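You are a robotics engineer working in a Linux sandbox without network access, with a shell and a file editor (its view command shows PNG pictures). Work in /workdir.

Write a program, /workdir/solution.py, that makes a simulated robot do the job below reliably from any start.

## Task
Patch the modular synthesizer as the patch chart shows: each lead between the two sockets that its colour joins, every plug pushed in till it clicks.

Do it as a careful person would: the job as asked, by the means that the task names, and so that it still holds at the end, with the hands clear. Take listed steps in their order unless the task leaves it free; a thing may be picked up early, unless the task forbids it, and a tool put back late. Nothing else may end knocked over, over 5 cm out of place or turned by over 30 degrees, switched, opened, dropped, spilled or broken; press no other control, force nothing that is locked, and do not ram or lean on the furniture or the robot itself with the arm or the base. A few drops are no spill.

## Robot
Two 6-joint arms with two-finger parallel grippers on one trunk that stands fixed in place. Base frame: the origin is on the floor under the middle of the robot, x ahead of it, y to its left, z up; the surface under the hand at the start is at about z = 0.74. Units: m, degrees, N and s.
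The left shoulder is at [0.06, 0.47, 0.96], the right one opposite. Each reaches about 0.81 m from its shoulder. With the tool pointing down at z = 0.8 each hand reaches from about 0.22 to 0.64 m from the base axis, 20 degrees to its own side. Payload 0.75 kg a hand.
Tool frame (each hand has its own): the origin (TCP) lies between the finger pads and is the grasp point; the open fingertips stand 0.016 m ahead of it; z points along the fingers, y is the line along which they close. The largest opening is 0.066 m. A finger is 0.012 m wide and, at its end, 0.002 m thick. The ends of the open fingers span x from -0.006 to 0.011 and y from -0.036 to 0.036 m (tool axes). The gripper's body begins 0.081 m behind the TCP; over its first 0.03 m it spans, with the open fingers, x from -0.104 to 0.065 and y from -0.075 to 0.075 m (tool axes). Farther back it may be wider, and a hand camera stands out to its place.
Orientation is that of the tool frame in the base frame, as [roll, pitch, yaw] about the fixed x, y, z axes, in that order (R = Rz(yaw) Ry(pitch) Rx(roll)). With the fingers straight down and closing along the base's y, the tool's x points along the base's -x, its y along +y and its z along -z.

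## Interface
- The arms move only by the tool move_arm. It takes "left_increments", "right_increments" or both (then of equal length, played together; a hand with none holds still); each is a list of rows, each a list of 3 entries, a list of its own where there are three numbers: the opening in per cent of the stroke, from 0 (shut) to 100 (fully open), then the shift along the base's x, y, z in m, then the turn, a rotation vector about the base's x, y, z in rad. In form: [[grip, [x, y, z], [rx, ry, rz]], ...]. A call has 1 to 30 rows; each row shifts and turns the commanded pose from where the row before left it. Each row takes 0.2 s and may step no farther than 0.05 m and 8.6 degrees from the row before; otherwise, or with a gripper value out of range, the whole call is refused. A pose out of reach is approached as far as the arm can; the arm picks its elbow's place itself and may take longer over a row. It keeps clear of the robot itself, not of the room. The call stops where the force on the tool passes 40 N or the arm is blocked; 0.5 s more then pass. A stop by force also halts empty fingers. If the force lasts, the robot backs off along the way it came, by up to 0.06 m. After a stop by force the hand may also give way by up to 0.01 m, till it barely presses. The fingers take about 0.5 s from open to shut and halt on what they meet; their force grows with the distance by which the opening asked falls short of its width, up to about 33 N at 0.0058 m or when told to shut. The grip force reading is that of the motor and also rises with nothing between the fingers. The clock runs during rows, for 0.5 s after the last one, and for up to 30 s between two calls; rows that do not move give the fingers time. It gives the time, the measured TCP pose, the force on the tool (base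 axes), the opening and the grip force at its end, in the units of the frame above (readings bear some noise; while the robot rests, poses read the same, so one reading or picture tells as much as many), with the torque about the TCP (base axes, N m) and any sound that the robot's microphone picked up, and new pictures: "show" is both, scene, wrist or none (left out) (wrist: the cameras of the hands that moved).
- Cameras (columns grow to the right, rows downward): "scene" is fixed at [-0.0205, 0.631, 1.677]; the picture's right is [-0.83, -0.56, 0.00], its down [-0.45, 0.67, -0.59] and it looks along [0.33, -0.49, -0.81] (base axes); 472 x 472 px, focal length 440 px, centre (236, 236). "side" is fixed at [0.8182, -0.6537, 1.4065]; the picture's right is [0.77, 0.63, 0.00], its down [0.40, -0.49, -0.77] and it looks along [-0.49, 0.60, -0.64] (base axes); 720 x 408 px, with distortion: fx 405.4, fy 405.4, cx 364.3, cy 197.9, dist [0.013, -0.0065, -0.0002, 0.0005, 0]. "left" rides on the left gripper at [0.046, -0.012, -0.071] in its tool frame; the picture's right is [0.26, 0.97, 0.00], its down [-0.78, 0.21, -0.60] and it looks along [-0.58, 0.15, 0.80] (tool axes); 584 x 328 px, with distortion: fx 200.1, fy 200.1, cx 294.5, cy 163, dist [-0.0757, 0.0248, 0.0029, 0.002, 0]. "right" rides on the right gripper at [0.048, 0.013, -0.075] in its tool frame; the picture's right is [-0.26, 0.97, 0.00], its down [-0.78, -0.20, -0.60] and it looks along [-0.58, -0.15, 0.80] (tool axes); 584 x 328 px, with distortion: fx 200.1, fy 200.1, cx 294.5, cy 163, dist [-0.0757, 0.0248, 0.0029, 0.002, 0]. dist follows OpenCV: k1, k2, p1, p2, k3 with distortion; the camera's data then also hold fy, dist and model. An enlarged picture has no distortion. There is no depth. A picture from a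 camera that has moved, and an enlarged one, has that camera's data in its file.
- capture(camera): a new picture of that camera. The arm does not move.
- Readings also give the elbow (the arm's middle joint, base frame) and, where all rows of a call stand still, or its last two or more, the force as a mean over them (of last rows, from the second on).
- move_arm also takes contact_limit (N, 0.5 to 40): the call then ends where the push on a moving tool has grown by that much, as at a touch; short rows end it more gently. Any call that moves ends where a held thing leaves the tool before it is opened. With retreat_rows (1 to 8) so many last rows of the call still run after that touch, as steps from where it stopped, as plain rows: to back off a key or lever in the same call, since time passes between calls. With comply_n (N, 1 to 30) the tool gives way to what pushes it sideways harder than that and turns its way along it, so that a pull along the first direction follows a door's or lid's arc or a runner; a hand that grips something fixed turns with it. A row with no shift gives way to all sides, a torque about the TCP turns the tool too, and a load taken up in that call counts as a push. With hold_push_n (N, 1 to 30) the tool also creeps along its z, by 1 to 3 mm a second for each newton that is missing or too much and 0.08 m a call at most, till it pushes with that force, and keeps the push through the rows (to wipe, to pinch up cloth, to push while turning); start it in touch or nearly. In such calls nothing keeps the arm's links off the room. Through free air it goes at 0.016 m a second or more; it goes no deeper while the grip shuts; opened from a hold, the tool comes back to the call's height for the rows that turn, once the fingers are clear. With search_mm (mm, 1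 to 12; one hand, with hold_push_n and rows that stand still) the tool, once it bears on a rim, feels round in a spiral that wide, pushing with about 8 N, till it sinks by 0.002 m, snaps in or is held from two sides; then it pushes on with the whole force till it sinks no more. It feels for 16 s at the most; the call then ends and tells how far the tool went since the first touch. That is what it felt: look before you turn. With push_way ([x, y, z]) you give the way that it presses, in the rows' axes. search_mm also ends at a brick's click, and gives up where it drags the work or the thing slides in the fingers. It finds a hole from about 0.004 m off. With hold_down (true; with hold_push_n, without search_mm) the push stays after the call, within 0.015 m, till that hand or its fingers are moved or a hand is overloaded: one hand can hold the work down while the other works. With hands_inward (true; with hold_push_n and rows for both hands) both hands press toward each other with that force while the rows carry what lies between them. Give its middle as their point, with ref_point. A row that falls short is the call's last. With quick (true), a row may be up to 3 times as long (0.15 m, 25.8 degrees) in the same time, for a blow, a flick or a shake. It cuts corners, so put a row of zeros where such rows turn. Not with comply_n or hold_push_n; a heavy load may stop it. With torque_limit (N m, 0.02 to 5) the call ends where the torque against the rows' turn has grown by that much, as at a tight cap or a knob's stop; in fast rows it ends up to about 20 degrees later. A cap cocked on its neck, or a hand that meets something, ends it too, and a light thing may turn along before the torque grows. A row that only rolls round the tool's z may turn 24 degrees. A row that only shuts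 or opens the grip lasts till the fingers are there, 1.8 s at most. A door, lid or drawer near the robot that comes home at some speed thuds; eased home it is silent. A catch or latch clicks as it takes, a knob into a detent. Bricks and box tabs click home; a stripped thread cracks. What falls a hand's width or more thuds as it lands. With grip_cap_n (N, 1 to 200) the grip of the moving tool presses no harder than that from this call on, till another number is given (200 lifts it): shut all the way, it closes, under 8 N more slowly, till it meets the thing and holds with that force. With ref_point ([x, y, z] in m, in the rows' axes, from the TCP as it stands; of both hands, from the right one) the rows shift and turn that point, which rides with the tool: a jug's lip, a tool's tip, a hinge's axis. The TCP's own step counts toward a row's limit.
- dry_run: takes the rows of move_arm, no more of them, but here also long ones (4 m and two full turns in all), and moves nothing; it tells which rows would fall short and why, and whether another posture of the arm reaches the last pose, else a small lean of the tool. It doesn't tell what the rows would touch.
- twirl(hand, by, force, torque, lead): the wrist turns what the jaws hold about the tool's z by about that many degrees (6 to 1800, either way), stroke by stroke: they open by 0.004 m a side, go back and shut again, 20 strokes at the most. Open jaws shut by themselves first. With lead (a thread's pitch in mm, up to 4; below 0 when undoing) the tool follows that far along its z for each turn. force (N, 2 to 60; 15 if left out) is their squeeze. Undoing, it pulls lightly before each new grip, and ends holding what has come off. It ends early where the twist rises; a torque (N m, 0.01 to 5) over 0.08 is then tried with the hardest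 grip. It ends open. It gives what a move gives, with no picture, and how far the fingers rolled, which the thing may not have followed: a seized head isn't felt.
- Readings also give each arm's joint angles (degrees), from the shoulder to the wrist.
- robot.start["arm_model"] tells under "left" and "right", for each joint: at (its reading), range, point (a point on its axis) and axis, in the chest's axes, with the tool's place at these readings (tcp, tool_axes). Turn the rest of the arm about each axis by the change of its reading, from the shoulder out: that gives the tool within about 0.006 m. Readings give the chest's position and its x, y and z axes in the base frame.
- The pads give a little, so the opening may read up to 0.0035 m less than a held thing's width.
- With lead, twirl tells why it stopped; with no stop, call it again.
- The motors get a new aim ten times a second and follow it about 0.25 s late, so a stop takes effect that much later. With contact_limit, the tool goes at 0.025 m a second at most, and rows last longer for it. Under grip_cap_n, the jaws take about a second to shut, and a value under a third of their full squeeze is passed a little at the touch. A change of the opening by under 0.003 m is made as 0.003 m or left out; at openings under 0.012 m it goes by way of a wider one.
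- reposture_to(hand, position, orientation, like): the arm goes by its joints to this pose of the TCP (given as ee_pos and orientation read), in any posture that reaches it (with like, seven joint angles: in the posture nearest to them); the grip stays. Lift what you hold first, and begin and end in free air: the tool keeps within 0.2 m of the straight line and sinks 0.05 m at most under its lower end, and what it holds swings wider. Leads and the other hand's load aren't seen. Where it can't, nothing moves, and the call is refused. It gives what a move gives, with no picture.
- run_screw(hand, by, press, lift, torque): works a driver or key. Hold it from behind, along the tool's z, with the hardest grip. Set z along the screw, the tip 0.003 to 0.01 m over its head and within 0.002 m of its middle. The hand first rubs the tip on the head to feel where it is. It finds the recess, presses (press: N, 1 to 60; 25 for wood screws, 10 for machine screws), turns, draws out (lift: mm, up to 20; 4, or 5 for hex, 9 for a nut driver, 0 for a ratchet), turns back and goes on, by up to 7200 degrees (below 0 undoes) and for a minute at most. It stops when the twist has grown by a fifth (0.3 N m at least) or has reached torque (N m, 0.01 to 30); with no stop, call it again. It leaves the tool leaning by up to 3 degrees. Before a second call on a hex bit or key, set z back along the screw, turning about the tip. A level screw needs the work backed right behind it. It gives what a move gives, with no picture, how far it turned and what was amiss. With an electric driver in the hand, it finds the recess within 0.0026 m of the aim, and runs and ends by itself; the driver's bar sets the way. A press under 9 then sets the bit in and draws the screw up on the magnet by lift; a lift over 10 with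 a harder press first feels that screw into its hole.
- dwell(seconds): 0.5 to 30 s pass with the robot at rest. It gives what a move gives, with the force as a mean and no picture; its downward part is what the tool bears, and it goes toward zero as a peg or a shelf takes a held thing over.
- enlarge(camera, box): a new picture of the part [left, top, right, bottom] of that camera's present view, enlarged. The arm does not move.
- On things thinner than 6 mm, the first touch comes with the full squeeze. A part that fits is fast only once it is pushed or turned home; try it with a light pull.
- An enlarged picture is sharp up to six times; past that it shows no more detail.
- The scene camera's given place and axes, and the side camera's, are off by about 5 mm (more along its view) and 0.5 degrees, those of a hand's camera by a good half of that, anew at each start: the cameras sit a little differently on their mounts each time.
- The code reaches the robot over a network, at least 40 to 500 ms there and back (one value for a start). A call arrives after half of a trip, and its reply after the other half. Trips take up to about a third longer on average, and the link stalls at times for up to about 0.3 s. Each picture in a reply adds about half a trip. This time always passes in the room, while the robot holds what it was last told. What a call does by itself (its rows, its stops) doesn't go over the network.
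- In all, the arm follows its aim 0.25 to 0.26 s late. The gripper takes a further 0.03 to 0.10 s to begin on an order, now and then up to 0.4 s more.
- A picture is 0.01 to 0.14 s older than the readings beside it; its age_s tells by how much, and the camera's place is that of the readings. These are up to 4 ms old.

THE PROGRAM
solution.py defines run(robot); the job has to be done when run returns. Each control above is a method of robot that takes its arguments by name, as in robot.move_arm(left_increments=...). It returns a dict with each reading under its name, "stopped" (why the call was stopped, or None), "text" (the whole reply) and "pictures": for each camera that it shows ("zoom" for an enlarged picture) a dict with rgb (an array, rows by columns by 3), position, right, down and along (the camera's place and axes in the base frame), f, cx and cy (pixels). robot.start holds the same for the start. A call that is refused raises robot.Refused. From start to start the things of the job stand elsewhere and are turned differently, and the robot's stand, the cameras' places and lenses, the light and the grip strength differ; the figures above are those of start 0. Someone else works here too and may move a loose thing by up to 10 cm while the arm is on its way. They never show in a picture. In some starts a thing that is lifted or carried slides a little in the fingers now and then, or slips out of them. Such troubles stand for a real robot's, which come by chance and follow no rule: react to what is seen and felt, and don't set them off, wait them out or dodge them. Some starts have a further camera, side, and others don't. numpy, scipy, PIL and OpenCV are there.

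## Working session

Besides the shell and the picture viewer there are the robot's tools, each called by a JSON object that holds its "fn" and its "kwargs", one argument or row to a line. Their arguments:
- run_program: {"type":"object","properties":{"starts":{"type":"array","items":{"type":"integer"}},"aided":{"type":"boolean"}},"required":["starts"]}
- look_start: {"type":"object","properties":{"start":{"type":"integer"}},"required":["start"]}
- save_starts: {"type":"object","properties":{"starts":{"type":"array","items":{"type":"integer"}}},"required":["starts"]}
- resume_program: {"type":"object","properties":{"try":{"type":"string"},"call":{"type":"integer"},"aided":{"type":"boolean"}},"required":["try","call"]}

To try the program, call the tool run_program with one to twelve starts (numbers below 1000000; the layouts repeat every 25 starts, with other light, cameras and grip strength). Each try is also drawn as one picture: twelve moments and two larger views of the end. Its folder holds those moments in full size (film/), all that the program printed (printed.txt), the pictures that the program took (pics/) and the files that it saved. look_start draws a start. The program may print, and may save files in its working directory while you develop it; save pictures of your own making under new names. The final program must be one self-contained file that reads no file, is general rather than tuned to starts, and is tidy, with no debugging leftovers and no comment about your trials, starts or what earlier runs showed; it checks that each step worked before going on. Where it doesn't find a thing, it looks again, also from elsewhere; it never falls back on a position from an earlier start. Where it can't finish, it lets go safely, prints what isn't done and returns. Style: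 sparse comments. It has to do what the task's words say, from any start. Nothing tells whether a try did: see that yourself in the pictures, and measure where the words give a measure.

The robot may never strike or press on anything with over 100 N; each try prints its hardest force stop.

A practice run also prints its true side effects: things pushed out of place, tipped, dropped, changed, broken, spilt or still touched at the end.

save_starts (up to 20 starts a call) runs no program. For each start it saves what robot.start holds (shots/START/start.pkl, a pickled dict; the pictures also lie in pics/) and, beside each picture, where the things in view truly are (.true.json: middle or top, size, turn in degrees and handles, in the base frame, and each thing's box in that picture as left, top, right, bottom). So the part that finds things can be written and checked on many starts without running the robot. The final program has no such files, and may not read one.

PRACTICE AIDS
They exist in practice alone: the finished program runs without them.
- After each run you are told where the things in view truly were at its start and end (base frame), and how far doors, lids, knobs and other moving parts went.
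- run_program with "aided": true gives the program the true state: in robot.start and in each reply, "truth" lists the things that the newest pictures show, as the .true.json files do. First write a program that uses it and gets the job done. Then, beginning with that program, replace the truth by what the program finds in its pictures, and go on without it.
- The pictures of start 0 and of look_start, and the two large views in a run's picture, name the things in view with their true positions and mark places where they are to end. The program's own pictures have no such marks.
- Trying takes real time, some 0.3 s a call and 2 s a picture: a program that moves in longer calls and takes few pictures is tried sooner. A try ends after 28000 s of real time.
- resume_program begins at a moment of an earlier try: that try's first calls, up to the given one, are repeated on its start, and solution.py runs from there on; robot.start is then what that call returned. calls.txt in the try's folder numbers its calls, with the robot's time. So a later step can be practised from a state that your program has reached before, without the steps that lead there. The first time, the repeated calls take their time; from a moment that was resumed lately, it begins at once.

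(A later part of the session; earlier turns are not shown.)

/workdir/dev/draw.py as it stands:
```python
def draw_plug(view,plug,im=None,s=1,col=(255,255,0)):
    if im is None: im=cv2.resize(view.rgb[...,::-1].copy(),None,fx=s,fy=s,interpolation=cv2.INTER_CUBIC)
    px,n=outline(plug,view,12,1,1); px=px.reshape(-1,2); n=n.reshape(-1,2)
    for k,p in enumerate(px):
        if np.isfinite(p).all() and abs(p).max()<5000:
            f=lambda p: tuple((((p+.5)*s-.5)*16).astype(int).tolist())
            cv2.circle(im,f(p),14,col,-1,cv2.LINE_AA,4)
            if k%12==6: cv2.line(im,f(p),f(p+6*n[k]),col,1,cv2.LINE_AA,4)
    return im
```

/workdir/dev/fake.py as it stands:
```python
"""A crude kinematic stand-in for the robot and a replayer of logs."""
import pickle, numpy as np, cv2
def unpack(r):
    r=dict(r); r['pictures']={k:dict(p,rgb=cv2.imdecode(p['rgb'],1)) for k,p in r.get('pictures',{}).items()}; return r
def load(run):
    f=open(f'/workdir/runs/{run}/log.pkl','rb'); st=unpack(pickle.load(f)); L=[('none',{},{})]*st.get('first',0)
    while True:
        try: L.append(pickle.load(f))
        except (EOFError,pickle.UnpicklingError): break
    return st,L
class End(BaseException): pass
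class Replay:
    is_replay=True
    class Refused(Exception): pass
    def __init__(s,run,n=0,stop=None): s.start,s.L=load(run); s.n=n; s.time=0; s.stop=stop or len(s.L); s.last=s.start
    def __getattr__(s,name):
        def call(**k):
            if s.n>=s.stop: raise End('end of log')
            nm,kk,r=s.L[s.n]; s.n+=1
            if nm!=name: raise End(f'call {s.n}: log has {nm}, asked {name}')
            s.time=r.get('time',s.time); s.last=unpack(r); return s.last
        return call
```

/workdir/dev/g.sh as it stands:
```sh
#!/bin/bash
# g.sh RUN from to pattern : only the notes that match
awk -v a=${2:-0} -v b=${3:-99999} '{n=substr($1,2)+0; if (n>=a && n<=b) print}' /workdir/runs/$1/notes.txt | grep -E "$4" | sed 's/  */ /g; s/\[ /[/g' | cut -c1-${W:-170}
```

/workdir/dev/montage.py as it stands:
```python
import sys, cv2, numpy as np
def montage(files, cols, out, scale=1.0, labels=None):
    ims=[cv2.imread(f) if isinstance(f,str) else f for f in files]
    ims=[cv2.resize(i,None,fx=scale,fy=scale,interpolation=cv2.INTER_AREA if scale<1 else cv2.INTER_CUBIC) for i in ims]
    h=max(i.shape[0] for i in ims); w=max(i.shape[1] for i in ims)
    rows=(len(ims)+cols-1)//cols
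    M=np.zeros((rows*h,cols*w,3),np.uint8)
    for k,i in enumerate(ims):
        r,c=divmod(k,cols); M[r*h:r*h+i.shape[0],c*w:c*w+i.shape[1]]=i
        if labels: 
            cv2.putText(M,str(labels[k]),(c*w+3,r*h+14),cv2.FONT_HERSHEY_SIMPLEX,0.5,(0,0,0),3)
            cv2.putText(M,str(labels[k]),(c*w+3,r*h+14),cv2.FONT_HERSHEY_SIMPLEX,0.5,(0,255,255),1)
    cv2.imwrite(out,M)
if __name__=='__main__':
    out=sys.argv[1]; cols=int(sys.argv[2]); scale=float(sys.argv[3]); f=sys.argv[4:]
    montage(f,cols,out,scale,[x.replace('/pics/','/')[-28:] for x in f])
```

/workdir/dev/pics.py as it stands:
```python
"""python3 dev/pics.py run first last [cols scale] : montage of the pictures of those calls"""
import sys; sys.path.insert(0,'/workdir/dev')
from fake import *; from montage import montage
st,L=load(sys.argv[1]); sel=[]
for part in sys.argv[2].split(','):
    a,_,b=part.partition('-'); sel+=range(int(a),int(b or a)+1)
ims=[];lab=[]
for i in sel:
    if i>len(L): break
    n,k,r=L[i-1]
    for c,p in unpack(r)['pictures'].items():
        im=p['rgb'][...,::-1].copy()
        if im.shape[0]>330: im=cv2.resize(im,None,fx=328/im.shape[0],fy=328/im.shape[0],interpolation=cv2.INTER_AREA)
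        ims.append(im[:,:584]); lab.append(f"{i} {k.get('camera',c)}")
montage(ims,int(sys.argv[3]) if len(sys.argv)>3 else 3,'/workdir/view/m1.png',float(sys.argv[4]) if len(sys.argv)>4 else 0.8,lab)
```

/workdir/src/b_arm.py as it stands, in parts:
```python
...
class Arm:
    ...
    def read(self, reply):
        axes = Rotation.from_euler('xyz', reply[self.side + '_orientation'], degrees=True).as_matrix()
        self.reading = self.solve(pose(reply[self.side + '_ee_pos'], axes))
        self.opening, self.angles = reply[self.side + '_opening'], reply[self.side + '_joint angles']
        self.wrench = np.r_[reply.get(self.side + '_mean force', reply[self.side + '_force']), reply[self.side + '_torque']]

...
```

```bash
cd /workdir/dev; ./g.sh 032_start157 0 9999 'TROUBLE|SLIP|LEANS' ; n=$(./g.sh 032_start157 0 9999 'TROUBLE.*force' | head -1 | sed 's/\[\([0-9]*\).*/\1/'); W=200 ./g.sh 032_start157 $((n-16)) $((n+45)) 'press|rebound|stands|on plug|TROUBLE|#|down|ring|cable|sweep|resync'
```

```text
[279 592s] TROUBLE the plug cannot be passed on as the left hand holds it
[318 670s] LEANS [-5.6 2.8 16.4]
[618 1281s] TROUBLE the left arm fell short: stopped in row 6 (left hand): the force on the tool passed its limit at 40 N (the readings are from after the stop); the comm
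[620 1282s] SLIP OUT [0.1 1. 0. ]
[640 1323s] TROUBLE the plug did not click
[604 1244s] stands (0, 0) [-0.05 -0.29 -0.04] 1.60 False
[607 1248s] on plug 13.30
[608 1252s] press -5 [-1.19 -0.2 -0.09] [-1.6 2.8 -13.5] 10
[609 1254s] press -10 [-0.67 -0.39 2.61] [-1.7 0.6 -15.5] 10
[610 1258s] press -15 [-0.7 -0.62 3.5 ] [7.1 -5.8 -17. ] 10
[611 1261s] press -20 [-0.49 -0.72 3.99] [-1. -0.3 -22.5] 10
[612 1264s] press -25 [0.22 -1.33 5.8 ] [4.6 -6.2 -23.2] 10
[613 1267s] press -28 [0.21 -1.44 5.89] [8.1 -10. -24.6] 10
[614 1270s] press -28 [0.42 -1.14 7. ] [8.9 -9.1 -24.4] 10
[615 1273s] press -28 [0.63 -1.14 7.2 ] [7.7 -7.7 -25.2] 10
[616 1276s] press -28 [1.33 -1.64 8.32] [12.1 -14.3 -22.8] 10
[617 1279s] press -28 [1.42 -1.65 8.51] [14.1 -15.3 -24.3] 10
[618 1281s] # stopped in row 6 (left hand): the force on the tool passed its limit at 40 N (the readings are from after the stop); the commanded pose is now the measured one ['stops so far: 1, the har
[618 1281s] TROUBLE the left arm fell short: stopped in row 6 (left hand): the force on the tool passed its limit at 40 N (the readings are from after the stop); the commanded pose is now the measured
[621 1283s] # None ['stops so far: 1, the hardest at 40 N']
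[622 1284s] # None ['stops so far: 1, the hardest at 40 N']
[623 1285s] # None ['stops so far: 1, the hardest at 40 N']
[624 1287s] # None ['stops so far: 1, the hardest at 40 N']
[625 1290s] # None ['stops so far: 1, the hardest at 40 N']
[626 1291s] resync left [-0.03 -0.02 -0.4 -0.06 0.65 0.01]
[627 1292s] # None ['stops so far: 1, the hardest at 40 N']
[628 1294s] # None ['stops so far: 1, the hardest at 40 N']
[629 1294s] stands (0, 0) [-0.08 -0.43 -8.02] 1.70 False
[630 1297s] # None ['stops so far: 1, the hardest at 40 N']
[631 1298s] # None ['stops so far: 1, the hardest at 40 N']
[632 1299s] # None ['stops so far: 1, the hardest at 40 N']
[632 1299s] on plug 13.60
[633 1302s] # None ['stops so far: 1, the hardest at 40 N']
[633 1302s] press -5 [-0.8 0.21 8.21] [4.5 -4. -10.8] 10
[634 1306s] # None ['stops so far: 1, the hardest at 40 N']
[634 1306s] press -10 [-1.17 0.42 8.59] [4. -2.2 -16.1] 10
[635 1308s] # None ['stops so far: 1, the hardest at 40 N']
[635 1308s] press -15 [-0.41 0.09 9.11] [9.6 -7.4 -16.5] 10
[636 1312s] # None ['stops so far: 1, the hardest at 40 N']
[636 1312s] press -20 [0.63 -0.41 14.41] [-0.5 0. -19. ] 10
[637 1314s] # None ['stops so far: 1, the hardest at 40 N']
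[637 1314s] press -12 [0.44 0. 15.7 ] [6.9 -6. -12.4] 10
[638 1318s] # None ['stops so far: 1, the hardest at 40 N']
[638 1318s] press -17 [1.45 -0.7 19.93] [14.9 -16. -12.6] 10
[639 1321s] # None ['heard: pop', 'stops so far: 1, the hardest at 40 N']
[639 1321s] press -9 [7.62 -2.27 45.97] [8.5 -7.4 -1.2] 10
[640 1323s] # None ['stops so far: 1, the hardest at 40 N']
[640 1323s] TROUBLE the plug did not click
[643 1325s] # None ['stops so far: 1, the hardest at 40 N']
[645 1333s] # None ['stops so far: 1, the hardest at 40 N']
[646 1338s] # None ['stops so far: 1, the hardest at 40 N']
[647 1344s] # None ['stops so far: 1, the hardest at 40 N']
[648 1346s] # None ['stops so far: 1, the hardest at 40 N']
[649 1346s] ring [0.5 -0.04 0. ] 0.5658437 tip [-3.2 0.77 1.28]
[650 1348s] # None ['stops so far: 1, the hardest at 40 N']
[651 1348s] ring [0.29 -0.01 0. ] 0.58349884 tip [-0.85 1.47 9.33]
[652 1350s] # None ['stops so far: 1, the hardest at 40 N']
[653 1352s] # None ['stops so far: 1, the hardest at 40 N']
[653 1352s] down [0.29 0.79 30.23] [-2.4 1.5 1.8]
[654 1355s] # None ['stops so far: 1, the hardest at 40 N']
[654 1355s] press 2.50 [-0.17 0.51 25.31] [3. -2.8 1.6] 10
[655 1358s] # None ['stops so far: 1, the hardest at 40 N']
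[655 1358s] press 2.50 [-0.71 0.8 20.61] [-3.9 5.4 1.7] 10
[656 1361s] # None ['stops so far: 1, the hardest at 40 N']
[656 1361s] press 7 [-2.05 0.27 14.38] [-4.1 3.7 6.6] 10
[657 1364s] # None ['stops so far: 1, the hardest at 40 N']
[657 1364s] press 12 [-1.47 -0.04 10.78] [-4.3 4.1 13.1] 10
[658 1367s] # None ['stops so far: 1, the hardest at 40 N']
[658 1367s] press 17 [-0.78 0.87 9.32] [-3.8 4.8 19.6] 10
[659 1370s] # None ['stops so far: 1, the hardest at 40 N']
[659 1370s] press 20 [-1.29 0.55 2.48] [6.2 -5.1 20.5] 10
[660 1373s] # None ['heard: snap', 'stops so far: 1, the hardest at 40 N']
[660 1373s] press 23 [-1.09 0.54 -1.03] [-0.9 1.5 24.4] 11
[661 1374s] # None ['stops so far: 1, the hardest at 40 N']
[661 1374s] rebound -0.18 23
[662 1376s] # None ['stops so far: 1, the hardest at 40 N']
[663 1377s] # None ['stops so far: 1, the hardest at 40 N']
```

```bash
cd /workdir/dev; for s in 150 157; do echo == $s; ./g.sh 032_start$s 0 9999 'stands|face|rebound' | cut -c1-70 | paste - - | column -t -s$'\t' | cut -c1-150; done
```

```text
== 150
== 157bash: column: command not found
bash: column: command not found
```

```bash
cd /workdir/dev; for s in 150 157; do echo == $s; ./g.sh 032_start$s 0 9999 'stands|face [0-9]|face None' | cut -c1-70 | paste - - - | cut -c1-190; done
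```

```text
== 150
[66 175s] face None 0.50 1.8180599	[97 245s] face None 0.21 1.7322372	[160 376s] face None 0.45 1.9425013
[189 440s] face None 0.52 1.8669956	[245 560s] face None 1.70 1.834593	[290 648s] face None 0.72 1.9898416
[348 771s] face None 0.52 1.9904244	[377 832s] face None 1.06 2.0038514	[434 955s] face None 0.68 1.9893676
[486 1063s] face None 0.58 2.1678612	[507 1111s] face None 0.97 1.7189821	[508 1111s] stands (2, 0) [0.24 -0.24 -0.16] 1.62 False
[509 1111s] stands (1, 2) [0.12 -0.09 -0.51] 1.59 False	[510 1111s] stands (1, 0) [-0.08 0.16 -0.61] 1.77 False	[511 1111s] stands (0, 0) [-0.03 0.15 -0.37] 1.43 False
[512 1111s] stands (0, 1) [0. 0.05 -0.8 ] 1.69 False	[513 1111s] stands (2, 2) [0.29 -0.15 -0.9 ] 1.76 False	[514 1116s] face None 0.44 1.8923131
[515 1116s] stands (2, 0) [0.14 -0.05 1.63] 1.34 False	[516 1116s] stands (1, 2) [0.13 0.01 -0.75] 1.35 False	[517 1116s] stands (1, 0) [0.04 0. -1.04] 1.70 False
[518 1116s] stands (0, 0) [0.17 -0.26 -1.58] 1.57 False	[519 1116s] stands (0, 1) [0.05 0. -2.63] 1.28 False	[520 1116s] stands (2, 2) [0.04 0.01 -0.94] 1.57 False
[522 1127s] face None 0.61 1.8778945	[523 1127s] stands (2, 0) [0.04 0.01 0.01] 1.09 False	[524 1127s] stands (3, 0) [0.04 0.01 0.2 ] 1.50 False
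[525 1127s] stands (2, 2) [0.2 0.04 -0.87] 1.42 False	[526 1127s] stands (4, 0) [0.15 0.2 -1. ] 1.63 False	[527 1127s] stands (3, 1) [0.07 -0.02 0.61] 1.75 False
[528 1127s] stands (4, 1) [-0.09 -0.14 -0.07] 1.60 False	[529 1133s] face None 1.02 2.150617	[530 1133s] stands (2, 0) [0.07 0.01 -0.14] 1.38 False
[531 1133s] stands (3, 0) [0.03 -0.01 -0.8 ] 1.58 False	[532 1133s] stands (2, 2) [-0.14 0.01 -0.86] 1.13 False	[533 1133s] stands (4, 0) [0.08 0.04 -1.94] 1.25 False
[534 1133s] stands (3, 1) [0.06 -0.02 -0.57] 1.42 False	[535 1133s] stands (4, 1) [-0.07 -0.02 -1.96] -0.04 False	[537 1143s] face None 0.33 2.0916133
[539 1145s] stands (0, 1) [0.03 0.09 2.13] 1.73 False	[554 1178s] face None 0.31 2.0761743	[556 1180s] stands (0, 1) [0.09 -0.33 5.66] 1.65 False
[581 1244s] face None 0.25 2.1306417	[583 1247s] stands (0, 1) [0.01 0.13 -11.24] 1.78 True	[634 1350s] face None 0.61 2.0539823
[656 1402s] face None 0.72 1.6866428	[657 1402s] stands (2, 0) [0.27 -0.29 -0.34] 1.57 False	[658 1402s] stands (1, 2) [0.1 -0.06 -0.52] 1.59 False
[659 1402s] stands (1, 0) [-0.08 0.16 0. ] 1.15 False	[660 1402s] stands (0, 0) [0.03 -0.06 -0.63] 1.69 False	[661 1402s] stands (2, 2) [0.21 -0.12 -1.07] 1.69 False
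[662 1402s] stands (0, 1) [-0.02 0.1 -0.71] 1.63 False	[663 1408s] face None 0.63 1.8525829	[664 1408s] stands (2, 0) [0.13 -0.06 -0.11] 1.29 False
[665 1408s] stands (1, 2) [0.13 0.01 2.49] 1.44 False	[666 1408s] stands (1, 0) [0.09 -0.04 -0.6 ] 1.58 False	[667 1408s] stands (0, 0) [0.24 -0.39 -1.26] 1.59 False
[668 1408s] stands (2, 2) [0.32 -0.02 -0.89] 1.56 False	[669 1408s] stands (0, 1) [0.15 -0.07 -5.74] 1.21 False	[671 1418s] face None 0.61 1.8954021
[672 1418s] stands (2, 0) [-0.02 -0.03 1.04] 1.09 False	[673 1418s] stands (3, 0) [0.02 -0. 1. ] 1.50 False	[674 1418s] stands (2, 2) [0.22 0.05 -0.88] 1.47 False
[675 1418s] stands (4, 0) [0.06 0.07 -0.79] 1.57 False	[676 1418s] stands (3, 1) [0.01 -0.02 -0.14] 1.57 False	[677 1418s] stands (4, 1) [0.08 0.06 0.53] 1.57 False
[678 1423s] face None 0.70 2.2447026	[679 1423s] stands (2, 0) [-0.11 -0.05 0.22] 1.12 False	[680 1423s] stands (3, 0) [0.01 -0.02 -0.63] 1.59 False
[681 1423s] stands (2, 2) [-0.1 0. -0.48] 1.15 False	[682 1423s] stands (4, 0) [0.14 0.1 -1.78] 1.45 False	[683 1423s] stands (3, 1) [0.14 -0. -0.74] 1.43 False
[684 1423s] stands (4, 1) [0.06 0. -8.89] 0.10 False	[686 1433s] face None 0.39 1.9849665	[688 1435s] stands (0, 1) [-0.02 0.19 2.06] 1.71 False
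[703 1468s] face None 0.51 2.0401123	[705 1471s] stands (0, 1) [0.04 -0.01 -1.12] 1.59 False	[731 1535s] face None 1.01 2.0916216
[733 1538s] stands (0, 1) [0.04 0.09 -11.57] 1.93 False	[744 1560s] face None 0.84 1.832625	[765 1615s] face None 1.39 1.7766284
[766 1615s] stands (2, 0) [0.25 -0.26 -0.37] 1.58 False	[767 1615s] stands (1, 2) [-0.07 0.09 -0.43] 1.61 False	[768 1615s] stands (1, 0) [-0.07 0.12 -0.5 ] 1.44 False
[769 1615s] stands (0, 0) [0. 0.03 -0.7 ] 1.64 False	[770 1615s] stands (2, 2) [0.02 -0.01 -0.88] 1.74 False	[771 1615s] stands (0, 1) [-0.01 0.08 -0.97] 1.65 False
[772 1621s] face None 1.23 1.7661464	[773 1621s] stands (2, 0) [0.11 -0.03 1.66] 1.39 False	[774 1621s] stands (1, 2) [-0.06 0.03 2.55] 1.46 False
[775 1621s] stands (1, 0) [0.08 -0.03 -1.28] 1.67 False	[776 1621s] stands (0, 0) [0.16 -0.23 -0.38] 1.61 False	[777 1621s] stands (2, 2) [0.02 0.01 -0.82] 1.55 False
[778 1621s] stands (0, 1) [0. 0.08 -6.48] 1.22 False	[780 1632s] face None 1.09 1.9213114	[781 1632s] stands (2, 0) [0.06 0.02 0.16] 1.06 False
[782 1632s] stands (3, 0) [0.14 0.11 1.13] 1.35 False	[783 1632s] stands (2, 2) [0.27 0.06 -0.89] 1.45 False	[784 1632s] stands (4, 0) [0.17 0.22 -0.63] 1.56 False
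[785 1632s] stands (3, 1) [0.22 0.09 0.32] 1.68 False	[786 1632s] stands (4, 1) [0.19 0.18 0.39] 1.61 False	[787 1638s] face None 0.99 2.2181613
[788 1638s] stands (2, 0) [0.03 0. -0.19] 1.12 False	[789 1638s] stands (3, 0) [0.19 0.06 -0.52] 1.58 False	[790 1638s] stands (2, 2) [-0.1 0. -0.5] 1.19 False
[791 1638s] stands (4, 0) [0.2 0.15 -1.85] 1.42 False	[792 1638s] stands (3, 1) [0.12 -0.01 -0.78] 1.47 False	[793 1638s] stands (4, 1) [0.04 -0.02 -1.44] 0.20 False
== 157
[65 174s] face None 0.56 1.900378	[98 245s] face None 0.66 1.870232	[175 372s] face None 7.43 1.7605935
[176 374s] face 0.24 6.92 1.8962582	[213 455s] face None 0.13 1.98598	[243 517s] face None 0.31 1.9907253
[326 689s] face None 0.50 1.9734597	[369 773s] face None 0.58 1.9337091	[424 888s] face None 0.44 1.9624283
[452 950s] face None 0.75 1.7809541	[508 1068s] face None 0.12 1.8834268	[538 1133s] face None 0.46 1.7997161
[556 1176s] face None 0.73 1.819437	[557 1176s] stands (2, 0) [0.09 -0.1 -0.09] 1.63 False	[558 1176s] stands (1, 2) [0.12 -0.14 -0.26] 1.81 False
[559 1176s] stands (1, 0) [0. 0.04 -0.8 ] 1.35 False	[560 1176s] stands (0, 0) [0. 0.04 -0.33] 1.17 False	[561 1176s] stands (0, 1) [0.02 -0.04 -0.28] 1.67 False
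[562 1176s] stands (2, 2) [0.23 -0.18 -0.15] 1.73 False	[563 1181s] face None 0.70 2.0202172	[564 1181s] stands (2, 0) [0.09 -0.04 0.25] 1.26 False
[565 1181s] stands (1, 2) [0.09 -0. 0.7 ] 1.44 False	[566 1181s] stands (1, 0) [0.02 0.02 -1.07] 1.53 False	[567 1181s] stands (0, 0) [0.08 -0.18 -2.64] 1.18 False
[568 1181s] stands (0, 1) [0.2 -0.24 2.81] 1.70 False	[569 1181s] stands (2, 2) [0.12 -0.01 -0.22] 1.62 False	[571 1191s] face None 0.33 1.8596665
[572 1191s] stands (2, 0) [0.04 0.02 -1.75] 1.01 False	[573 1191s] stands (3, 0) [-0.13 -0.16 -0.15] 1.47 False	[574 1191s] stands (2, 2) [0.28 0.06 0.05] 1.55 False
[575 1191s] stands (4, 0) [-0.02 -0.06 -0.13] 1.67 False	[576 1191s] stands (3, 1) [-0.23 -0.17 0.16] 1.68 False	[577 1191s] stands (4, 1) [-0.27 -0.37 0.12] 1.59 False
[578 1197s] face None 0.25 1.9952152	[579 1197s] stands (2, 0) [0.17 0.04 -0.05] 1.48 False	[580 1197s] stands (3, 0) [-0.01 -0.03 -0.48] 1.60 False
[581 1197s] stands (2, 2) [0.13 -0.02 -0.09] 1.25 False	[582 1197s] stands (4, 0) [0.13 0.08 -1.5 ] 1.38 False	[583 1197s] stands (3, 1) [-0.11 -0.04 -0.58] 1.54 False
[584 1197s] stands (4, 1) [-0.05 -0.03 -10.1 ] 0.23 False	[586 1206s] face None 0.47 1.9444954	[588 1209s] stands (0, 0) [0.09 -0.18 1.57] 1.29 False
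[602 1241s] face None 0.82 1.8994479	[604 1244s] stands (0, 0) [-0.05 -0.29 -0.04] 1.60 False	[627 1292s] face None 0.36 1.5834825
[629 1294s] stands (0, 0) [-0.08 -0.43 -8.02] 1.70 False	[643 1325s] face None 0.35 1.9316089	[666 1383s] face None 0.61 1.7389007
[667 1383s] stands (2, 0) [0.21 -0.26 0.11] 1.50 False	[668 1383s] stands (1, 2) [0.14 -0.17 -0.79] 1.80 False	[669 1383s] stands (1, 0) [0.07 -0.14 -0.95] 1.34 False
[670 1383s] stands (0, 1) [0.05 -0.27 -0.77] 1.58 False	[671 1383s] stands (2, 2) [0.06 -0.05 -0.2 ] 1.69 False	[672 1383s] stands (0, 0) [0. 0.13 10.07] 0.75 False
[673 1388s] face None 0.67 2.0384429	[674 1388s] stands (2, 0) [0.09 -0.05 -0.12] 1.17 False	[675 1388s] stands (1, 2) [0.08 0. 0.47] 1.45 False
[676 1388s] stands (1, 0) [-0.06 0.08 -0.96] 1.36 False	[677 1388s] stands (0, 1) [0.15 -0.14 3.03] 1.73 False	[678 1388s] stands (2, 2) [0.17 -0.02 0.06] 1.56 False
[679 1388s] stands (0, 0) [-0.01 0.1 -0.14] 1.24 False	[682 1399s] face None 0.83 1.9291483	[683 1399s] stands (2, 0) [0.05 0.01 0.21] 0.70 False
[684 1399s] stands (3, 0) [-0.08 -0.12 0.4 ] 1.70 False	[685 1399s] stands (2, 2) [0.38 0.1 -0.11] 1.63 False	[686 1399s] stands (4, 0) [-0.06 -0.14 0.14] 1.67 False
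[687 1399s] stands (3, 1) [-0.06 -0.07 0.27] 1.71 False	[688 1399s] stands (4, 1) [-0.1 -0.2 0.04] 1.65 False	[689 1405s] face None 0.65 2.0250149
[690 1405s] stands (2, 0) [0.13 0.02 1.28] 1.58 False	[691 1405s] stands (3, 0) [0.15 0.04 -0.53] 1.57 False	[692 1405s] stands (2, 2) [0.17 -0.03 0.34] 1.35 False
[693 1405s] stands (4, 0) [0.05 -0.01 -0.89] 1.33 False	[694 1405s] stands (3, 1) [-0.06 -0.03 -0.25] 1.50 False	[695 1405s] stands (4, 1) [0.02 -0.01 -9.7 ] 0.23 False
```

```bash
cd /workdir/dev; cat > r1.py <<'E'
import re,glob,numpy as np
rows=[]
for d in sorted(glob.glob('/workdir/runs/032_*')):
    L=open(d+'/notes.txt').read().split('\n'); view=-1; grp=[]
    for l in L:
        if ' face ' in l: 
            if len(grp)>1: rows.append((d[-3:],grp))
            grp=[]
        m=re.match(r'\[(\d+) .*stands (\(.*?\)) \[(.*?)\] (\S+)',l)
        if m: grp.append((int(m[1]),m[2],-float(m[3].split()[2]),float(m[4])))
        if 'insert plan' in l or 'DONE' in l:
            if len(grp)>1: rows.append((d[-3:],grp))
            grp=[]
for v in range(4):
    a=np.array([(h,s) for i,(r,g) in enumerate(rows) if i%4==v for _,_,h,s in g])
    for lo,hi in ((0.9,1.1),(1.1,1.3),(1.3,1.5),(1.5,3)):
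        b=a[(a[:,1]>lo)&(a[:,1]<=hi),0]
        if len(b): print(v,lo,hi,len(b),np.percentile(b,[0,10,50,90,100]).round(1))
    print(v,'low',(a[:,1]<=0.9).sum())
for i,(r,g) in enumerate(rows):
    for n,k,h,s in g:
        if abs(h)>2.2 and s>0.9: print(r,i%4,n,k,h,s,end=' | ')
E
python3 r1.py; grep -h rebound ../runs/032_*/notes.txt | awk '{print $4}' | sort -n | tr '\n' ' '; ls ../runs | grep 028; cat pv.py
```

```text
0 0.9 1.1 1 [-2.6 -2.6 -2.6 -2.6 -2.6]
0 1.1 1.3 10 [-1.2 -0.1  0.2  0.8  1.1]
0 1.3 1.5 14 [-1.2 -0.4  0.2  0.9  2.1]
0 1.5 3 63 [-1.5  0.   0.4  1.   1.2]
0 low 2
1 0.9 1.1 3 [-0.4 -0.2  0.4  0.5  0.6]
1 1.1 1.3 26 [-1.8 -0.2  0.5  2.6  6.5]
1 1.3 1.5 25 [-5.5 -2.2  0.4  1.2  1.5]
1 1.5 3 27 [-3.  -2.3  0.6  1.2  1.6]
1 low 9
2 0.9 1.1 8 [-1.  -0.5 -0.   0.7  1.8]
2 1.1 1.3 5 [-6.  -3.5  0.5  1.1  1.2]
2 1.3 1.5 19 [-1.1 -0.9  0.1  0.9  0.9]
2 1.5 3 55 [-0.7 -0.5  0.1  0.6  1.2]
2 low 3
3 0.9 1.1 5 [-1.  -0.7 -0.1  0.1  0.2]
3 1.1 1.3 17 [-2.6 -0.1  0.4  1.1  1.9]
3 1.3 1.5 31 [-2.4 -0.5  0.2  1.3  1.8]
3 1.5 3 25 [-4.  -3.3  0.1  0.8  1.2]
3 low 12
150 1 519 (0, 1) 2.63 1.28 | 150 1 665 (1, 2) -2.49 1.44 | 150 1 669 (0, 1) 5.74 1.21 | 150 1 774 (1, 2) -2.55 1.46 | 150 1 778 (0, 1) 6.48 1.22 | 151 3 558 (3, 0) -2.57 1.28 | 152 3 476 (3, 0) -2.34 1.67 | 154 2 563 (2, 0) -5.96 1.22 | 154 3 571 (3, 0) -2.36 1.43 | 156 1 555 (1, 0) -2.61 1.7 | 157 1 567 (0, 0) 2.64 1.18 | 157 1 568 (0, 1) -2.81 1.7 | 157 1 677 (0, 1) -3.03 1.73 | 158 3 549 (4, 1) -3.11 1.68 | 162 1 505 (0, 0) -5.51 1.47 | 162 3 518 (3, 0) -3.51 1.57 | 162 3 520 (4, 0) -2.48 1.59 | 165 3 508 (3, 1) -3.4 1.6 | 169 0 470 (0, 0) -2.59 0.96 | 169 3 493 (3, 1) -2.42 1.49 | 173 3 544 (3, 1) -4.0 1.57 | -0.40 -0.39 -0.39 -0.32 -0.31 -0.30 -0.27 -0.26 -0.24 -0.23 -0.22 -0.22 -0.21 -0.21 -0.21 -0.20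 -0.20 -0.20 -0.20 -0.20 -0.20 -0.19 -0.19 -0.19 -0.19 -0.19 -0.18 -0.17 -0.12 -0.11 -0.11 -0.11 -0.11 -0.11 -0.11 -0.10 -0.10 -0.10 -0.10 -0.08 -0.07 -0.05 -0.03 -0.03 -0.02 -0.01 -0.01 -0.00 -0.00 -0.00 -0.00 -0.00 0.00 0.00 0.01 0.05 0.07 0.08 0.08 0.08 0.08 0.09 0.09 0.09 0.09 0.09 0.10 0.10 0.10 0.10 0.10 0.10 0.10 0.10 0.10 0.10 0.10 0.10 0.10 0.10 0.10 0.10 0.10 0.10 0.11 0.11 0.12 0.12 0.12 0.13 0.13 0.13 0.18 0.18 0.19 0.19 0.19 0.20 0.20 0.20 0.20 0.20 0.20 0.21 0.21 0.22 0.22 0.23 0.23 0.30 0.30 0.30 0.31 0.31 0.32 0.32 0.34 0.38 0.42 0.44 0.45 0.47 0.48 0.51 0.64 028_start125
028_start126
028_start127
028_start133
028_start135
028_start136
028_start138
028_start139
028_start140
028_start142
028_start144
028_start145
"""pv.py RUN:call:key ... pictures near a socket with the axis marked at 0,15,30,45,60 mm"""
from lib import *
ims=[];lab=[]
for a in sys.argv[1:]:
    run,rng,key=a.split(':'); lo,hi=map(int,rng.split('-')); key=(int(key[0]),int(key[1])); J=state(run,hi)
    for i,s,v,z in views(run,J):
        if lo<=i<=hi and s in('left','right'):
            p=apply(J.panel,SOCKETS[key]+np.outer([0,.015,.03,.045,.06],Z)); u=v.project(p)
            if np.isnan(u).any() or not v.shows(p[0],-30): continue
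            r=v.f[0]*0.075/norm(p[2]-place(v.pose)); c=u[1]; k=210/r
            M=np.array([[k,0,210-k*c[0]],[0,k,170-k*c[1]]]); im=cv2.warpAffine(v.rgb[...,::-1].copy(),M,(420,340),flags=cv2.INTER_CUBIC)
            for q in u: cv2.circle(im,tuple((M@np.r_[q,1]).round().astype(int).tolist()),3,(255,0,255),-1)
            ims.append(im); lab.append(f'{run[-3:]} {i}')
montage(ims,4,'/workdir/view/m1.png',1.0,lab); print(lab)
```

```bash
cd /workdir/dev; for s in 151 173; do n=$(./g.sh 032_start$s 0 9999 'TROUBLE' | head -1 | sed 's/\[\([0-9]*\).*/\1/'); W=330 ./g.sh 032_start$s $((n-3)) $((n)) . | tail -7; done; echo; n=$(./g.sh 032_start154 0 9999 'TROUBLE' | head -1 | sed 's/\[\([0-9]*\).*/\1/'); W=150 ./g.sh 032_start154 $((n-8)) $((n+75)) 'TROUBLE|close|gripped|in hand|feet|pick plan|find|put down|carry|taker|handover'
```

```text
[62 167s] miss left [2.63 -0.5 3.88] [0.02 -0.67 0.57 0.08 -0.57 -0.32] [6.5 -8.2 -0.1]
[62 167s] face None 0.70 1.9245294
[63 167s] in hand left [7.33 -0.05 6.91] 37.72 along -1.36 score 1.66 13.60
[63 167s] checkpoint
[65 179s] # None ['left hand out of reach, approached as far as the arm can: row 13 (row 13: joint 2 at its end (1 is at the shoulder); short by 0.023 m and 3.0 degrees)']
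[65 179s] TROUBLE the left arm fell short: out of reach
[100 245s] miss left [-1.07 -1.81 -1.59] [0.23 0.18 0.02 -0.4 -0.17 0.38] [0.8 -1.2 1.9]
[100 245s] face None 0.53 1.9185936
[101 245s] in hand left [8.83 -0.01 7.63] 36.11 along -2.72 score 1.61 13.70
[101 245s] checkpoint
[103 254s] # None ['left hand out of reach, approached as far as the arm can: row 3 (row 3: joint 2 at its end (1 is at the shoulder); short by 0.027 m and 4.0 degrees)']
[103 254s] TROUBLE the left arm fell short: out of reach

[373 831s] find orange [0.62 0.04 0.75] [array([625.66, 33.86, 747.99]), array([632.12, 77.98, 747.94])] 0
[373 831s] feet [13.23 37.87]
[373 831s] pick plan left [-23.54 -64.78] [14.37 -24.99] 0.02 2.77 20 [-36.04 77.34 31.46 -12.26 39.95 -25.75]
[373 831s] pick plan right [29.24 -67. ] [12.01 -27.62] 0.02 26.79 20 [43.31 93.47 -5.32 -0.99 51.02 58.89]
[373 831s] pick plan left [-23.81 -65.07] [14.4 -25.38] 0.02 2.78 0 [-35.92 77.35 31.43 -12.89 40.15 -25.28]
[375 835s] pick plan left [-22.84 -67.95] [15.35 -25.47] 0.02 2.95 30 [-36.16 77.29 31.47 -11.13 39.99 -26.36]
[375 835s] close [627.09 35.06 748.47] 740.62 [0.99 -0.13 0.03] 1.12 plan 2.95 20.00
[379 841s] gripped left 0.00 [-17.75 1.18 26.46]
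[381 844s] TROUBLE the left hand missed the plug
[386 852s] find orange [0.62 0.06 0.75] [array([628.3 , 31.35, 748.05]), array([632.06, 77.36, 747.97])] 0
[386 852s] feet [14.25 36.98]
[386 852s] pick plan left [-22.33 -65.81] [16.8 -25.89] 0.03 3.07 13 [-36.77 77.3 31.28 -9.04 39.48 -28.64]
[386 852s] pick plan right [29.83 -68.62] [12.01 -25.63] 0.03 26.23 13 [42.43 93.72 -4.86 1.09 49.94 55.22]
[386 852s] pick plan left [-22.25 -65.68] [16.77 -25.68] 0.03 3.06 0 [-36.81 77.3 31.31 -8.81 39.37 -28.82]
[388 855s] pick plan left [-21.67 -67.11] [16.91 -26.93] 0.03 3.01 32 [-36.95 77.3 31.19 -7.62 39.61 -29.89]
[388 855s] close [630. 32.63 748.53] 740.62 [0.99 -0.12 0.03] 1.11 plan 3.01 27.00
[391 860s] gripped left 5.50 [-18.38 0.75 28.73]
[392 862s] TROUBLE the left arm fell short: stopped in row 4 (left hand): the held thing left the tool; the commanded pose is now the measured one
[399 872s] find orange [0.62 0.06 0.75] [array([630.79, 36.65, 748.08]), array([632.17, 77.52, 747.94])] 0
[399 872s] feet [16.97 35.59]
[399 872s] pick plan left [-22.41 -68.75] [16.22 -27.07] 0.02 3.16 6 [-37.09 77.34 31.26 -6.03 39.58 -34.89]
[399 872s] pick plan right [26.87 -64.4 ] [11.88 -25.57] 0.03 25.98 6 [43.56 94.15 -4.61 -3.93 47.86 53.35]
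[399 872s] pick plan left [-22.48 -69.12] [16.2 -28.12] 0.02 3.14 0 [-37.04 77.29 31.29 -6.48 39.87 -34.53]
[401 876s] pick plan left [-22.32 -68.21] [15.48 -28.52] 0.02 2.89 29 [-37.02 77.3 31.34 -5.69 39.46 -35.24]
[401 876s] close [633.14 38.21 748.65] 740.62 [1. -0.04 0.03] 1.11 plan 2.89 20.00
[405 882s] gripped left 5.50 [-21.68 1.01 27.83]
[449 937s] carry left [429. 293. 1261.12] [2.18 1.09 2.07] [-10.6 -49.54 -14.97] 0.04 [-25.32 -16. 90.73 0.26 32.77 -10.38]
[450 941s] put down left [455.98 217.03 750.04] [7.27 0.88 3.52] 1.03
[451 945s] TROUBLE the left arm fell short: stopped in row 15 (left hand): the held thing left the tool; the commanded pose is now the measured one
[456 951s] find orange [0.44 0.26 0.75] [array([466.1 , 304.37, 747.88]), array([556.24, 203. , 747.93])] 0
[456 951s] feet [106.77 57.33]
[456 951s] pick plan left [0.03 -90.15] [9.25 34.52] 0.02 0.20 9 [-17.91 49.79 82.08 0.03 48.15 -59.42]
[456 951s] pick plan left [-0.05 -88.58] [9.23 32.96] 0.02 0.20 0 [-25.34 71.01 38.9 1.81 69.55 -74.06]
[456 951s] pick plan right [29.05 -32.96] [27.8 -14.29] 0.02 75.50 9 [63.59 98.72 -25.5 -12.02 20.01 46.97]
[456 951s] pick plan right [4.86 -33.17] [32.6 -12.99] 0.02 43.01 0 [54.39 97.56 -11.32 -6.21 25.28 13.09]
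[456 951s] pick plan left [0.03 -88.61] [9.37 33.75] 0.02 0.20 0 [-18.6 49.32 83.01 1.86 46.94 -61.36]
```

```bash
cd /workdir/dev; for s in 156 158 153; do echo == $s; for n in $(./g.sh 032_start$s 0 9999 'TROUBLE' | sed 's/\[\([0-9]*\).*/\1/'); do W=150 ./g.sh 032_start$s $((n-9)) $((n)) 'TROUBLE|close|gripped|in hand|raised|miss|LEANS|taker' | tail -9; done; done
```

```text
== 156
[441 960s] miss left [-1.66 -1.34 0.24] [0.17 -0.37 0.71 -0.08 -0.6 0.15] [-5.8 2.6 1.4]
[442 960s] raised [0.7 0.28]
[442 960s] close [435.27 332.69 747.46] 739.99 [0.98 -0.18 0.02] 0.87 plan 0.15 22.00
[443 962s] miss left [-0.79 -2.44 1.72] [0.28 -0.44 0.43 0.06 -0.1 0.51] [-5.4 1.7 2.4]
[444 963s] miss left [-2.21 -2.32 -8.79] [0.26 1.12 0.19 0.08 -1.02 0.3 ] [-8.5 2.1 21.5]
[444 963s] LEANS [-8.5 2.1 21.5]
[446 966s] gripped left 0.00 [41. 2.57 14.16]
[448 969s] miss left [1.62 0.98 2.1 ] [-0.1 -0.35 0.13 0.02 -0.43 0.09] [0.3 0.3 -3. ]
[448 969s] TROUBLE the left hand missed the plug
== 158
[131 366s] miss right [1.18 0.53 0.31] [-0.02 -0.07 0.02 -0.16 -0.34 -0.16] [5.1 2.3 0. ]
[132 370s] miss right [1.57 -2.35 -0.3 ] [0.18 0.43 -0.78 0.29 0.63 0.14] [-6.5 -1.7 1.9]
[133 370s] raised [0.9 0.36]
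[133 370s] close [501.55 -370.38 746.43] 738.81 [0.97 0.24 0.01] 1.07 plan 0.16 22.00
[134 373s] miss right [2. 1.01 0.91] [-0.14 0.01 -0.25 0.1 -0.09 -0.43] [0.6 0.6 2.4]
[135 375s] miss right [-4.39 -2.32 -6.82] [0.24 0.61 0.46 0.08 -0.4 -0.4 ] [-5.8 -2. 10.6]
[136 381s] gripped right 11.30 [42.43 1.91 11.94]
[138 385s] miss right [2.87 -0.24 4.74] [-0.04 -0.62 0.09 0.21 -0.39 0.1 ] [2.8 0.6 -4. ]
[138 385s] TROUBLE the right hand missed the plug
[141 389s] miss right [-0.73 -0.33 -0.23] [0.1 0.04 -0.01 -0.14 0.21 -0.13] [6.2 1.3 -0.5]
[142 394s] miss right [-0.67 -0.13 -4.03] [-0.09 0.52 -0.07 0.32 -0.16 -0.26] [-5.9 -2.3 2. ]
[143 394s] raised [0.95 0.34]
[143 394s] close [501.48 -368. 746.54] 738.81 [0.99 0.16 0.02] 1.07 plan 0.14 22.00
[144 397s] miss right [1.08 -0.29 -0.34] [-0.1 0.16 -0.25 0.4 0. -0.34] [-6.1 -1.6 2. ]
[145 399s] miss right [-0.26 -0.03 -0.84] [-0.1 -0.02 0.25 0.33 -0.4 -0.27] [-8.4 -0.8 4.5]
[146 405s] gripped right 11.70 [37.6 0.1 7.41]
[148 409s] miss right [0.73 -0.05 4.03] [-0.03 -0.53 0.09 0.1 0.1 0.06] [2. 0.4 -3.1]
[148 409s] TROUBLE the right hand missed the plug
== 153
[290 596s] raised [11.66 4.76]
[290 596s] close [479.12 178.01 756.5 ] 739.69 [0.93 0.37 -0.04] 0.98 plan 0.02 22.00
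[291 598s] miss left [-2.43 0.25 -0.13] [-0.26 -0.11 0.3 0.11 -0.04 -0.27] [2.7 -1.8 0.3]
[292 599s] miss left [0.03 1.97 0.56] [-0.12 -0.06 0.01 0.01 -0.41 0.13] [-1.9 2.9 2. ]
[293 600s] gripped left 4.80 [37.54 -1.79 -1.56]
[294 602s] miss left [2.2 0.56 5. ] [0.05 -0.84 0.56 0.26 -0.71 0.15] [0. -0.7 -4.1]
[295 602s] in hand left [33.59 -0.11 24.5 ] -128.73 along 33.64 score 0.48 4.80
[296 602s] in hand left [40.83 -4.03 11.53] -106.47 along 36.82 score 0.87 4.80
[296 602s] TROUBLE the plug was not seen in the left hand
```

```bash
cd /workdir/dev; ./g.sh 032_start154 400 452 'PULL|pull plan' | sed -n '1~3p' | cut -c1-100; ./g.sh 032_start154 449 452 '#' | cut -c1-250; grep -h "feet" ../runs/032_start15[67]/notes.txt ../runs/031_*/notes.txt | awk '$4+0<70 || substr($4,2)+0<70' | head -12; echo; grep "feet" ../runs/032_*/notes.txt | sed 's/.*032_start//; s/.notes.txt//; s/\[ */[/g' | tr -d '[]' | awk '{m=$4; if ($5!="" && $5<m) m=$5; if (m<90) print}'
```

```text
[406 884s] pull plan [-61.7 7.84 3.04 -9.98] 2.55 [[-30.25 60.23 87.62 -149.96 80.86 163.67]
[411 898s] PULL [519.79 88.12 937.48] [5.2 -1.9 -5.9] 5.00 44 [-0.3 -0.8 0.5 -0.4 0.1 -0.3]
[414 901s] PULL [522.06 86.41 964.26] [4.6 -1.8 -4.9] 5.00 41 [-0.3 -0.6 0.2 -0.4 0.3 0.1]
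[417 904s] PULL [523.77 83.92 988.74] [2.7 -1.3 -4.9] 5.00 38 [-0.3 -0.7 0.1 -0.5 0.3 -0.2]
[420 907s] PULL [525.7 82.75 1013.17] [0.6 -0.1 -5.3] 5.00 35 [-0.3 -0.7 -0.3 -0.4 0.3 -0. ]
[423 910s] PULL [527.89 80.65 1038.11] [0.6 0.7 -4.5] 5.00 32 [-0.3 -0.9 -0.4 -0.2 -0.2 -0.1]
[426 913s] PULL [531.54 78.94 1064.96] [1.1 -0.6 -4.7] 5.00 29 [-0.4 -0.7 -0.4 -0.3 0.3 0.3]
[429 916s] PULL [533.69 75.74 1090.89] [1.2 -0.3 -5.1] 5.00 26 [-0.3 -0.9 -0.4 -0.3 0.1 -0.2]
[432 920s] PULL [535.79 73.21 1117.72] [1.5 0.1 -4.2] 5.00 23 [-0.3 -0.8 -0.4 -0.3 -0. -0. ]
[435 923s] PULL [538.13 71.46 1143.91] [0.8 -0.1 -3.7] 5.00 20 [-0.3 -0.7 -0.7 -0.3 0. -0. ]
[438 926s] PULL [540.77 68.56 1169.54] [1.6 -0.6 -3.4] 5.00 17 [-0.2 -0.6 -0.8 -0.1 0.2 -0.1]
[441 929s] PULL [544.46 66.41 1196.7 ] [0.9 -0.8 -5. ] 5.00 14 [-0.4 -0.7 -0.5 -0.6 0.3 0. ]
[444 932s] PULL [547.95 63.93 1223.16] [1.3 0.2 -3.7] 5.00 11 [-0.4 -0.8 -0.3 -0.6 0.4 0. ]
[447 935s] PULL [550. 61.83 1249.13] [1.7 -0.8 -3.1] 5.00 8 [-0.2 -0.8 -0.7 0.3 -0.1 -0.4]
[451 945s] # stopped in row 15 (left hand): the held thing left the tool; the commanded pose is now the measured one ['heard: thud', 'stopped in row 15 (left hand): the h
[28 93s] feet [ 7.04 39.26]
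[169 369s] feet [116.27  74.54]
[253 556s] feet [170.29 117.86]
[350 759s] feet [327.37 366.71]
[440 954s] feet [111.14]
[452 975s] feet [ 97.48 122.76]
[30 103s] feet [186.8  143.18]
[118 289s] feet [ 9.09 50.24]
[266 567s] feet [85.77 58.16]
[287 608s] feet [113.96]
[388 815s] feet [275.53 319.42]
[470 990s] feet [109.95 136.15]

150:125 305s feet 70.05 109.09
150:395 874s feet 131.48  80.53
151:123 302s feet 45.89 90.36
151:446 975s feet 106.88  66.41
152:370 908s feet 61.  102.3
153:115 274s feet 40.29 75.31
153:459 951s feet 27.74
154:373 831s feet 13.23 37.87
154:386 852s feet 14.25 36.98
154:399 872s feet 16.97 35.59
154:456 951s feet 106.77  57.33
156:28 93s feet 7.04 39.26
156:169 369s feet 116.27  74.54
157:118 289s feet 9.09 50.24
157:266 567s feet 85.77 58.16
158:437 1141s feet 127.35  83.93
162:403 911s feet 70.76 107.52
165:115 277s feet 119.11  74.52
169:383 847s feet 127.62  86.11
```

```bash
cd /workdir/dev; python3 pics.py 032_start154 373-452 3 0.8
```

```text
(no output)
```

View /workdir/view/m1.png

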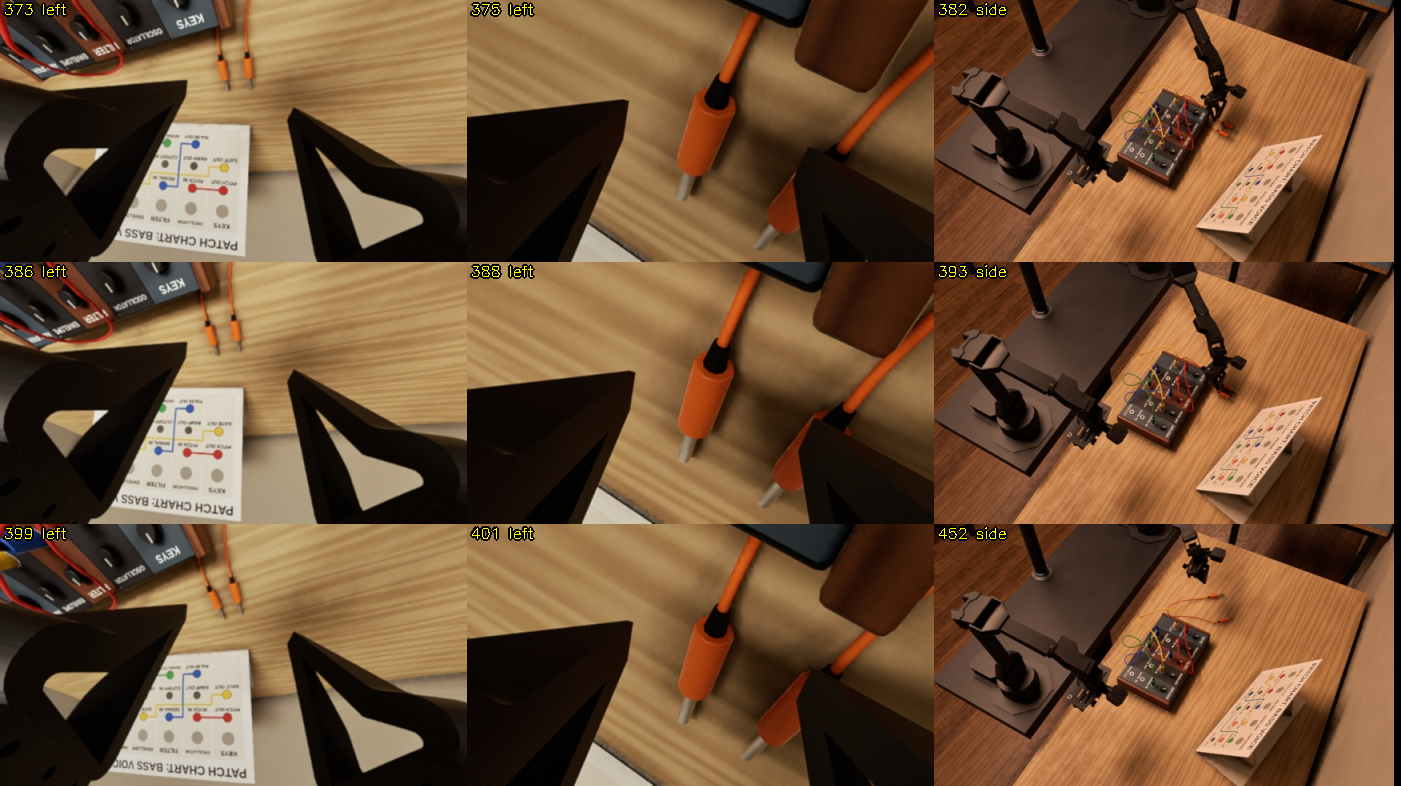

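```bash
cd /workdir/dev; cat lib.py | head -60; for a in "151 55 72" "173 92 110"; do set -- $a; W=150 ./g.sh 032_start$1 $2 $3 'insert plan|resync|ring|down' | tail -8; done
```

```text
"""from lib import *: all of src plus the harness, for offline work"""
import glob,sys,os,pickle
sys.path.insert(0,'/workdir/dev')
exec(''.join(open(f).read() for f in sorted(glob.glob('/workdir/src/[a-z]_*.py'))).replace('def run(robot):','def real_run(robot):'))
exec(open('/workdir/dev/harness.py').read())
exec(open('/workdir/dev/draw.py').read())
from fake import load,unpack,Replay,End
from montage import montage
def note(*a):
    if os.environ.get('ECHO'): print(*[('%.2f' % x) if isinstance(x, float) else str(x) for x in a])
def state(run,n=None):
    ns=sorted(int(f.split('_')[-1][:-4]) for f in glob.glob(f'/workdir/runs/{run}/state_*.pkl'))
    n=ns[0] if n is None else max([m for m in ns if m<=n] or ns[:1])
    return restore(f'/workdir/runs/{run}/state_{n}.pkl',None)
def views(run,J=None,first=0):
    """(call number, arm side, View, zoomed) of all wrist pictures"""
    st,L=load(run); J=J or state(run); cast={}
    for i,(n,k,r) in enumerate(L,1):
        if 'left_ee_pos' in r:
            for a in J.arms: a.read(r)
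        for c in('left','right'):
            if c in r.get('pictures',{}) and c not in cast: cast[c]=colour_cast(unpack(r)['pictures'][c]['rgb'])
        if i<first: continue
        for c,p in unpack(r)['pictures'].items():
            side=k['camera'] if c=='zoom' else c
            if side in('left','right'):
                a=getattr(J,side); yield i,side,View(p,a.tool@a.mount,getattr(a,'cast',0) or cast.get(side,0)),c=='zoom'
def true_plug(t):
    d=np.array([np.sin(t['yaw']*DEG),-np.cos(t['yaw']*DEG),0]); 
    return d
[60 159s] insert plan left (1, 2) [36.33 25.03] 0.11 [-59.31 53.78 67.58 40.21 31.93 -61.57]
[60 159s] insert plan left (2, 0) [59.16 24.98] 0.07 [-48.91 74.51 26.47 0.32 40.9 1.14]
[60 159s] insert plan left (2, 0) [59.16 24.99] 0.07 [-48.91 74.51 26.47 0.33 40.9 1.13]
[68 183s] insert plan left (1, 2) [35.83 24.96] 0.11 [-59.08 53.7 67.52 38.91 31.78 -61.25]
[68 183s] insert plan left (2, 0) [58.08 24.97] 0.08 [-48.88 74.92 25.43 0.25 41.92 -0.24]
[68 183s] insert plan left (2, 0) [57.93 25.01] 0.08 [-48.91 74.92 25.43 0.42 41.92 -0.51]
[69 184s] resync right [-0.03 -0.11 0.23 -0.02 0.11 -0.02]
[71 186s] resync left [0.02 -0.12 0.52 -0.03 -0.39 0.05]
[98 235s] insert plan left (2, 0) [57.57 25.05] 0.01 [-50.12 72.7 31.68 0.21 32.85 2.67]
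[98 235s] insert plan left (2, 0) [57.49 25.1 ] 0.01 [-50.14 72.7 31.68 0.34 32.85 2.49]
[106 258s] insert plan left (2, 0) [55.75 24.99] 9.54 [-50.06 81.13 11.82 0.03 50.93 0.33]
[106 258s] insert plan left (2, 0) [57.12 43.04] 0.88 [-49.67 72.2 33.1 -2.61 31.71 3.7 ]
[106 258s] insert plan right (2, 0) [-33.2 25. ] 0.00 [40.55 54.62 60.62 -1.26 39.77 2.69]
[107 259s] resync left [0.01 0.14 -0.1 -0. 0.07 0. ]
[110 266s] resync right [0.07 0.01 -0.03 -0.1 0.13 0.1 ]
```

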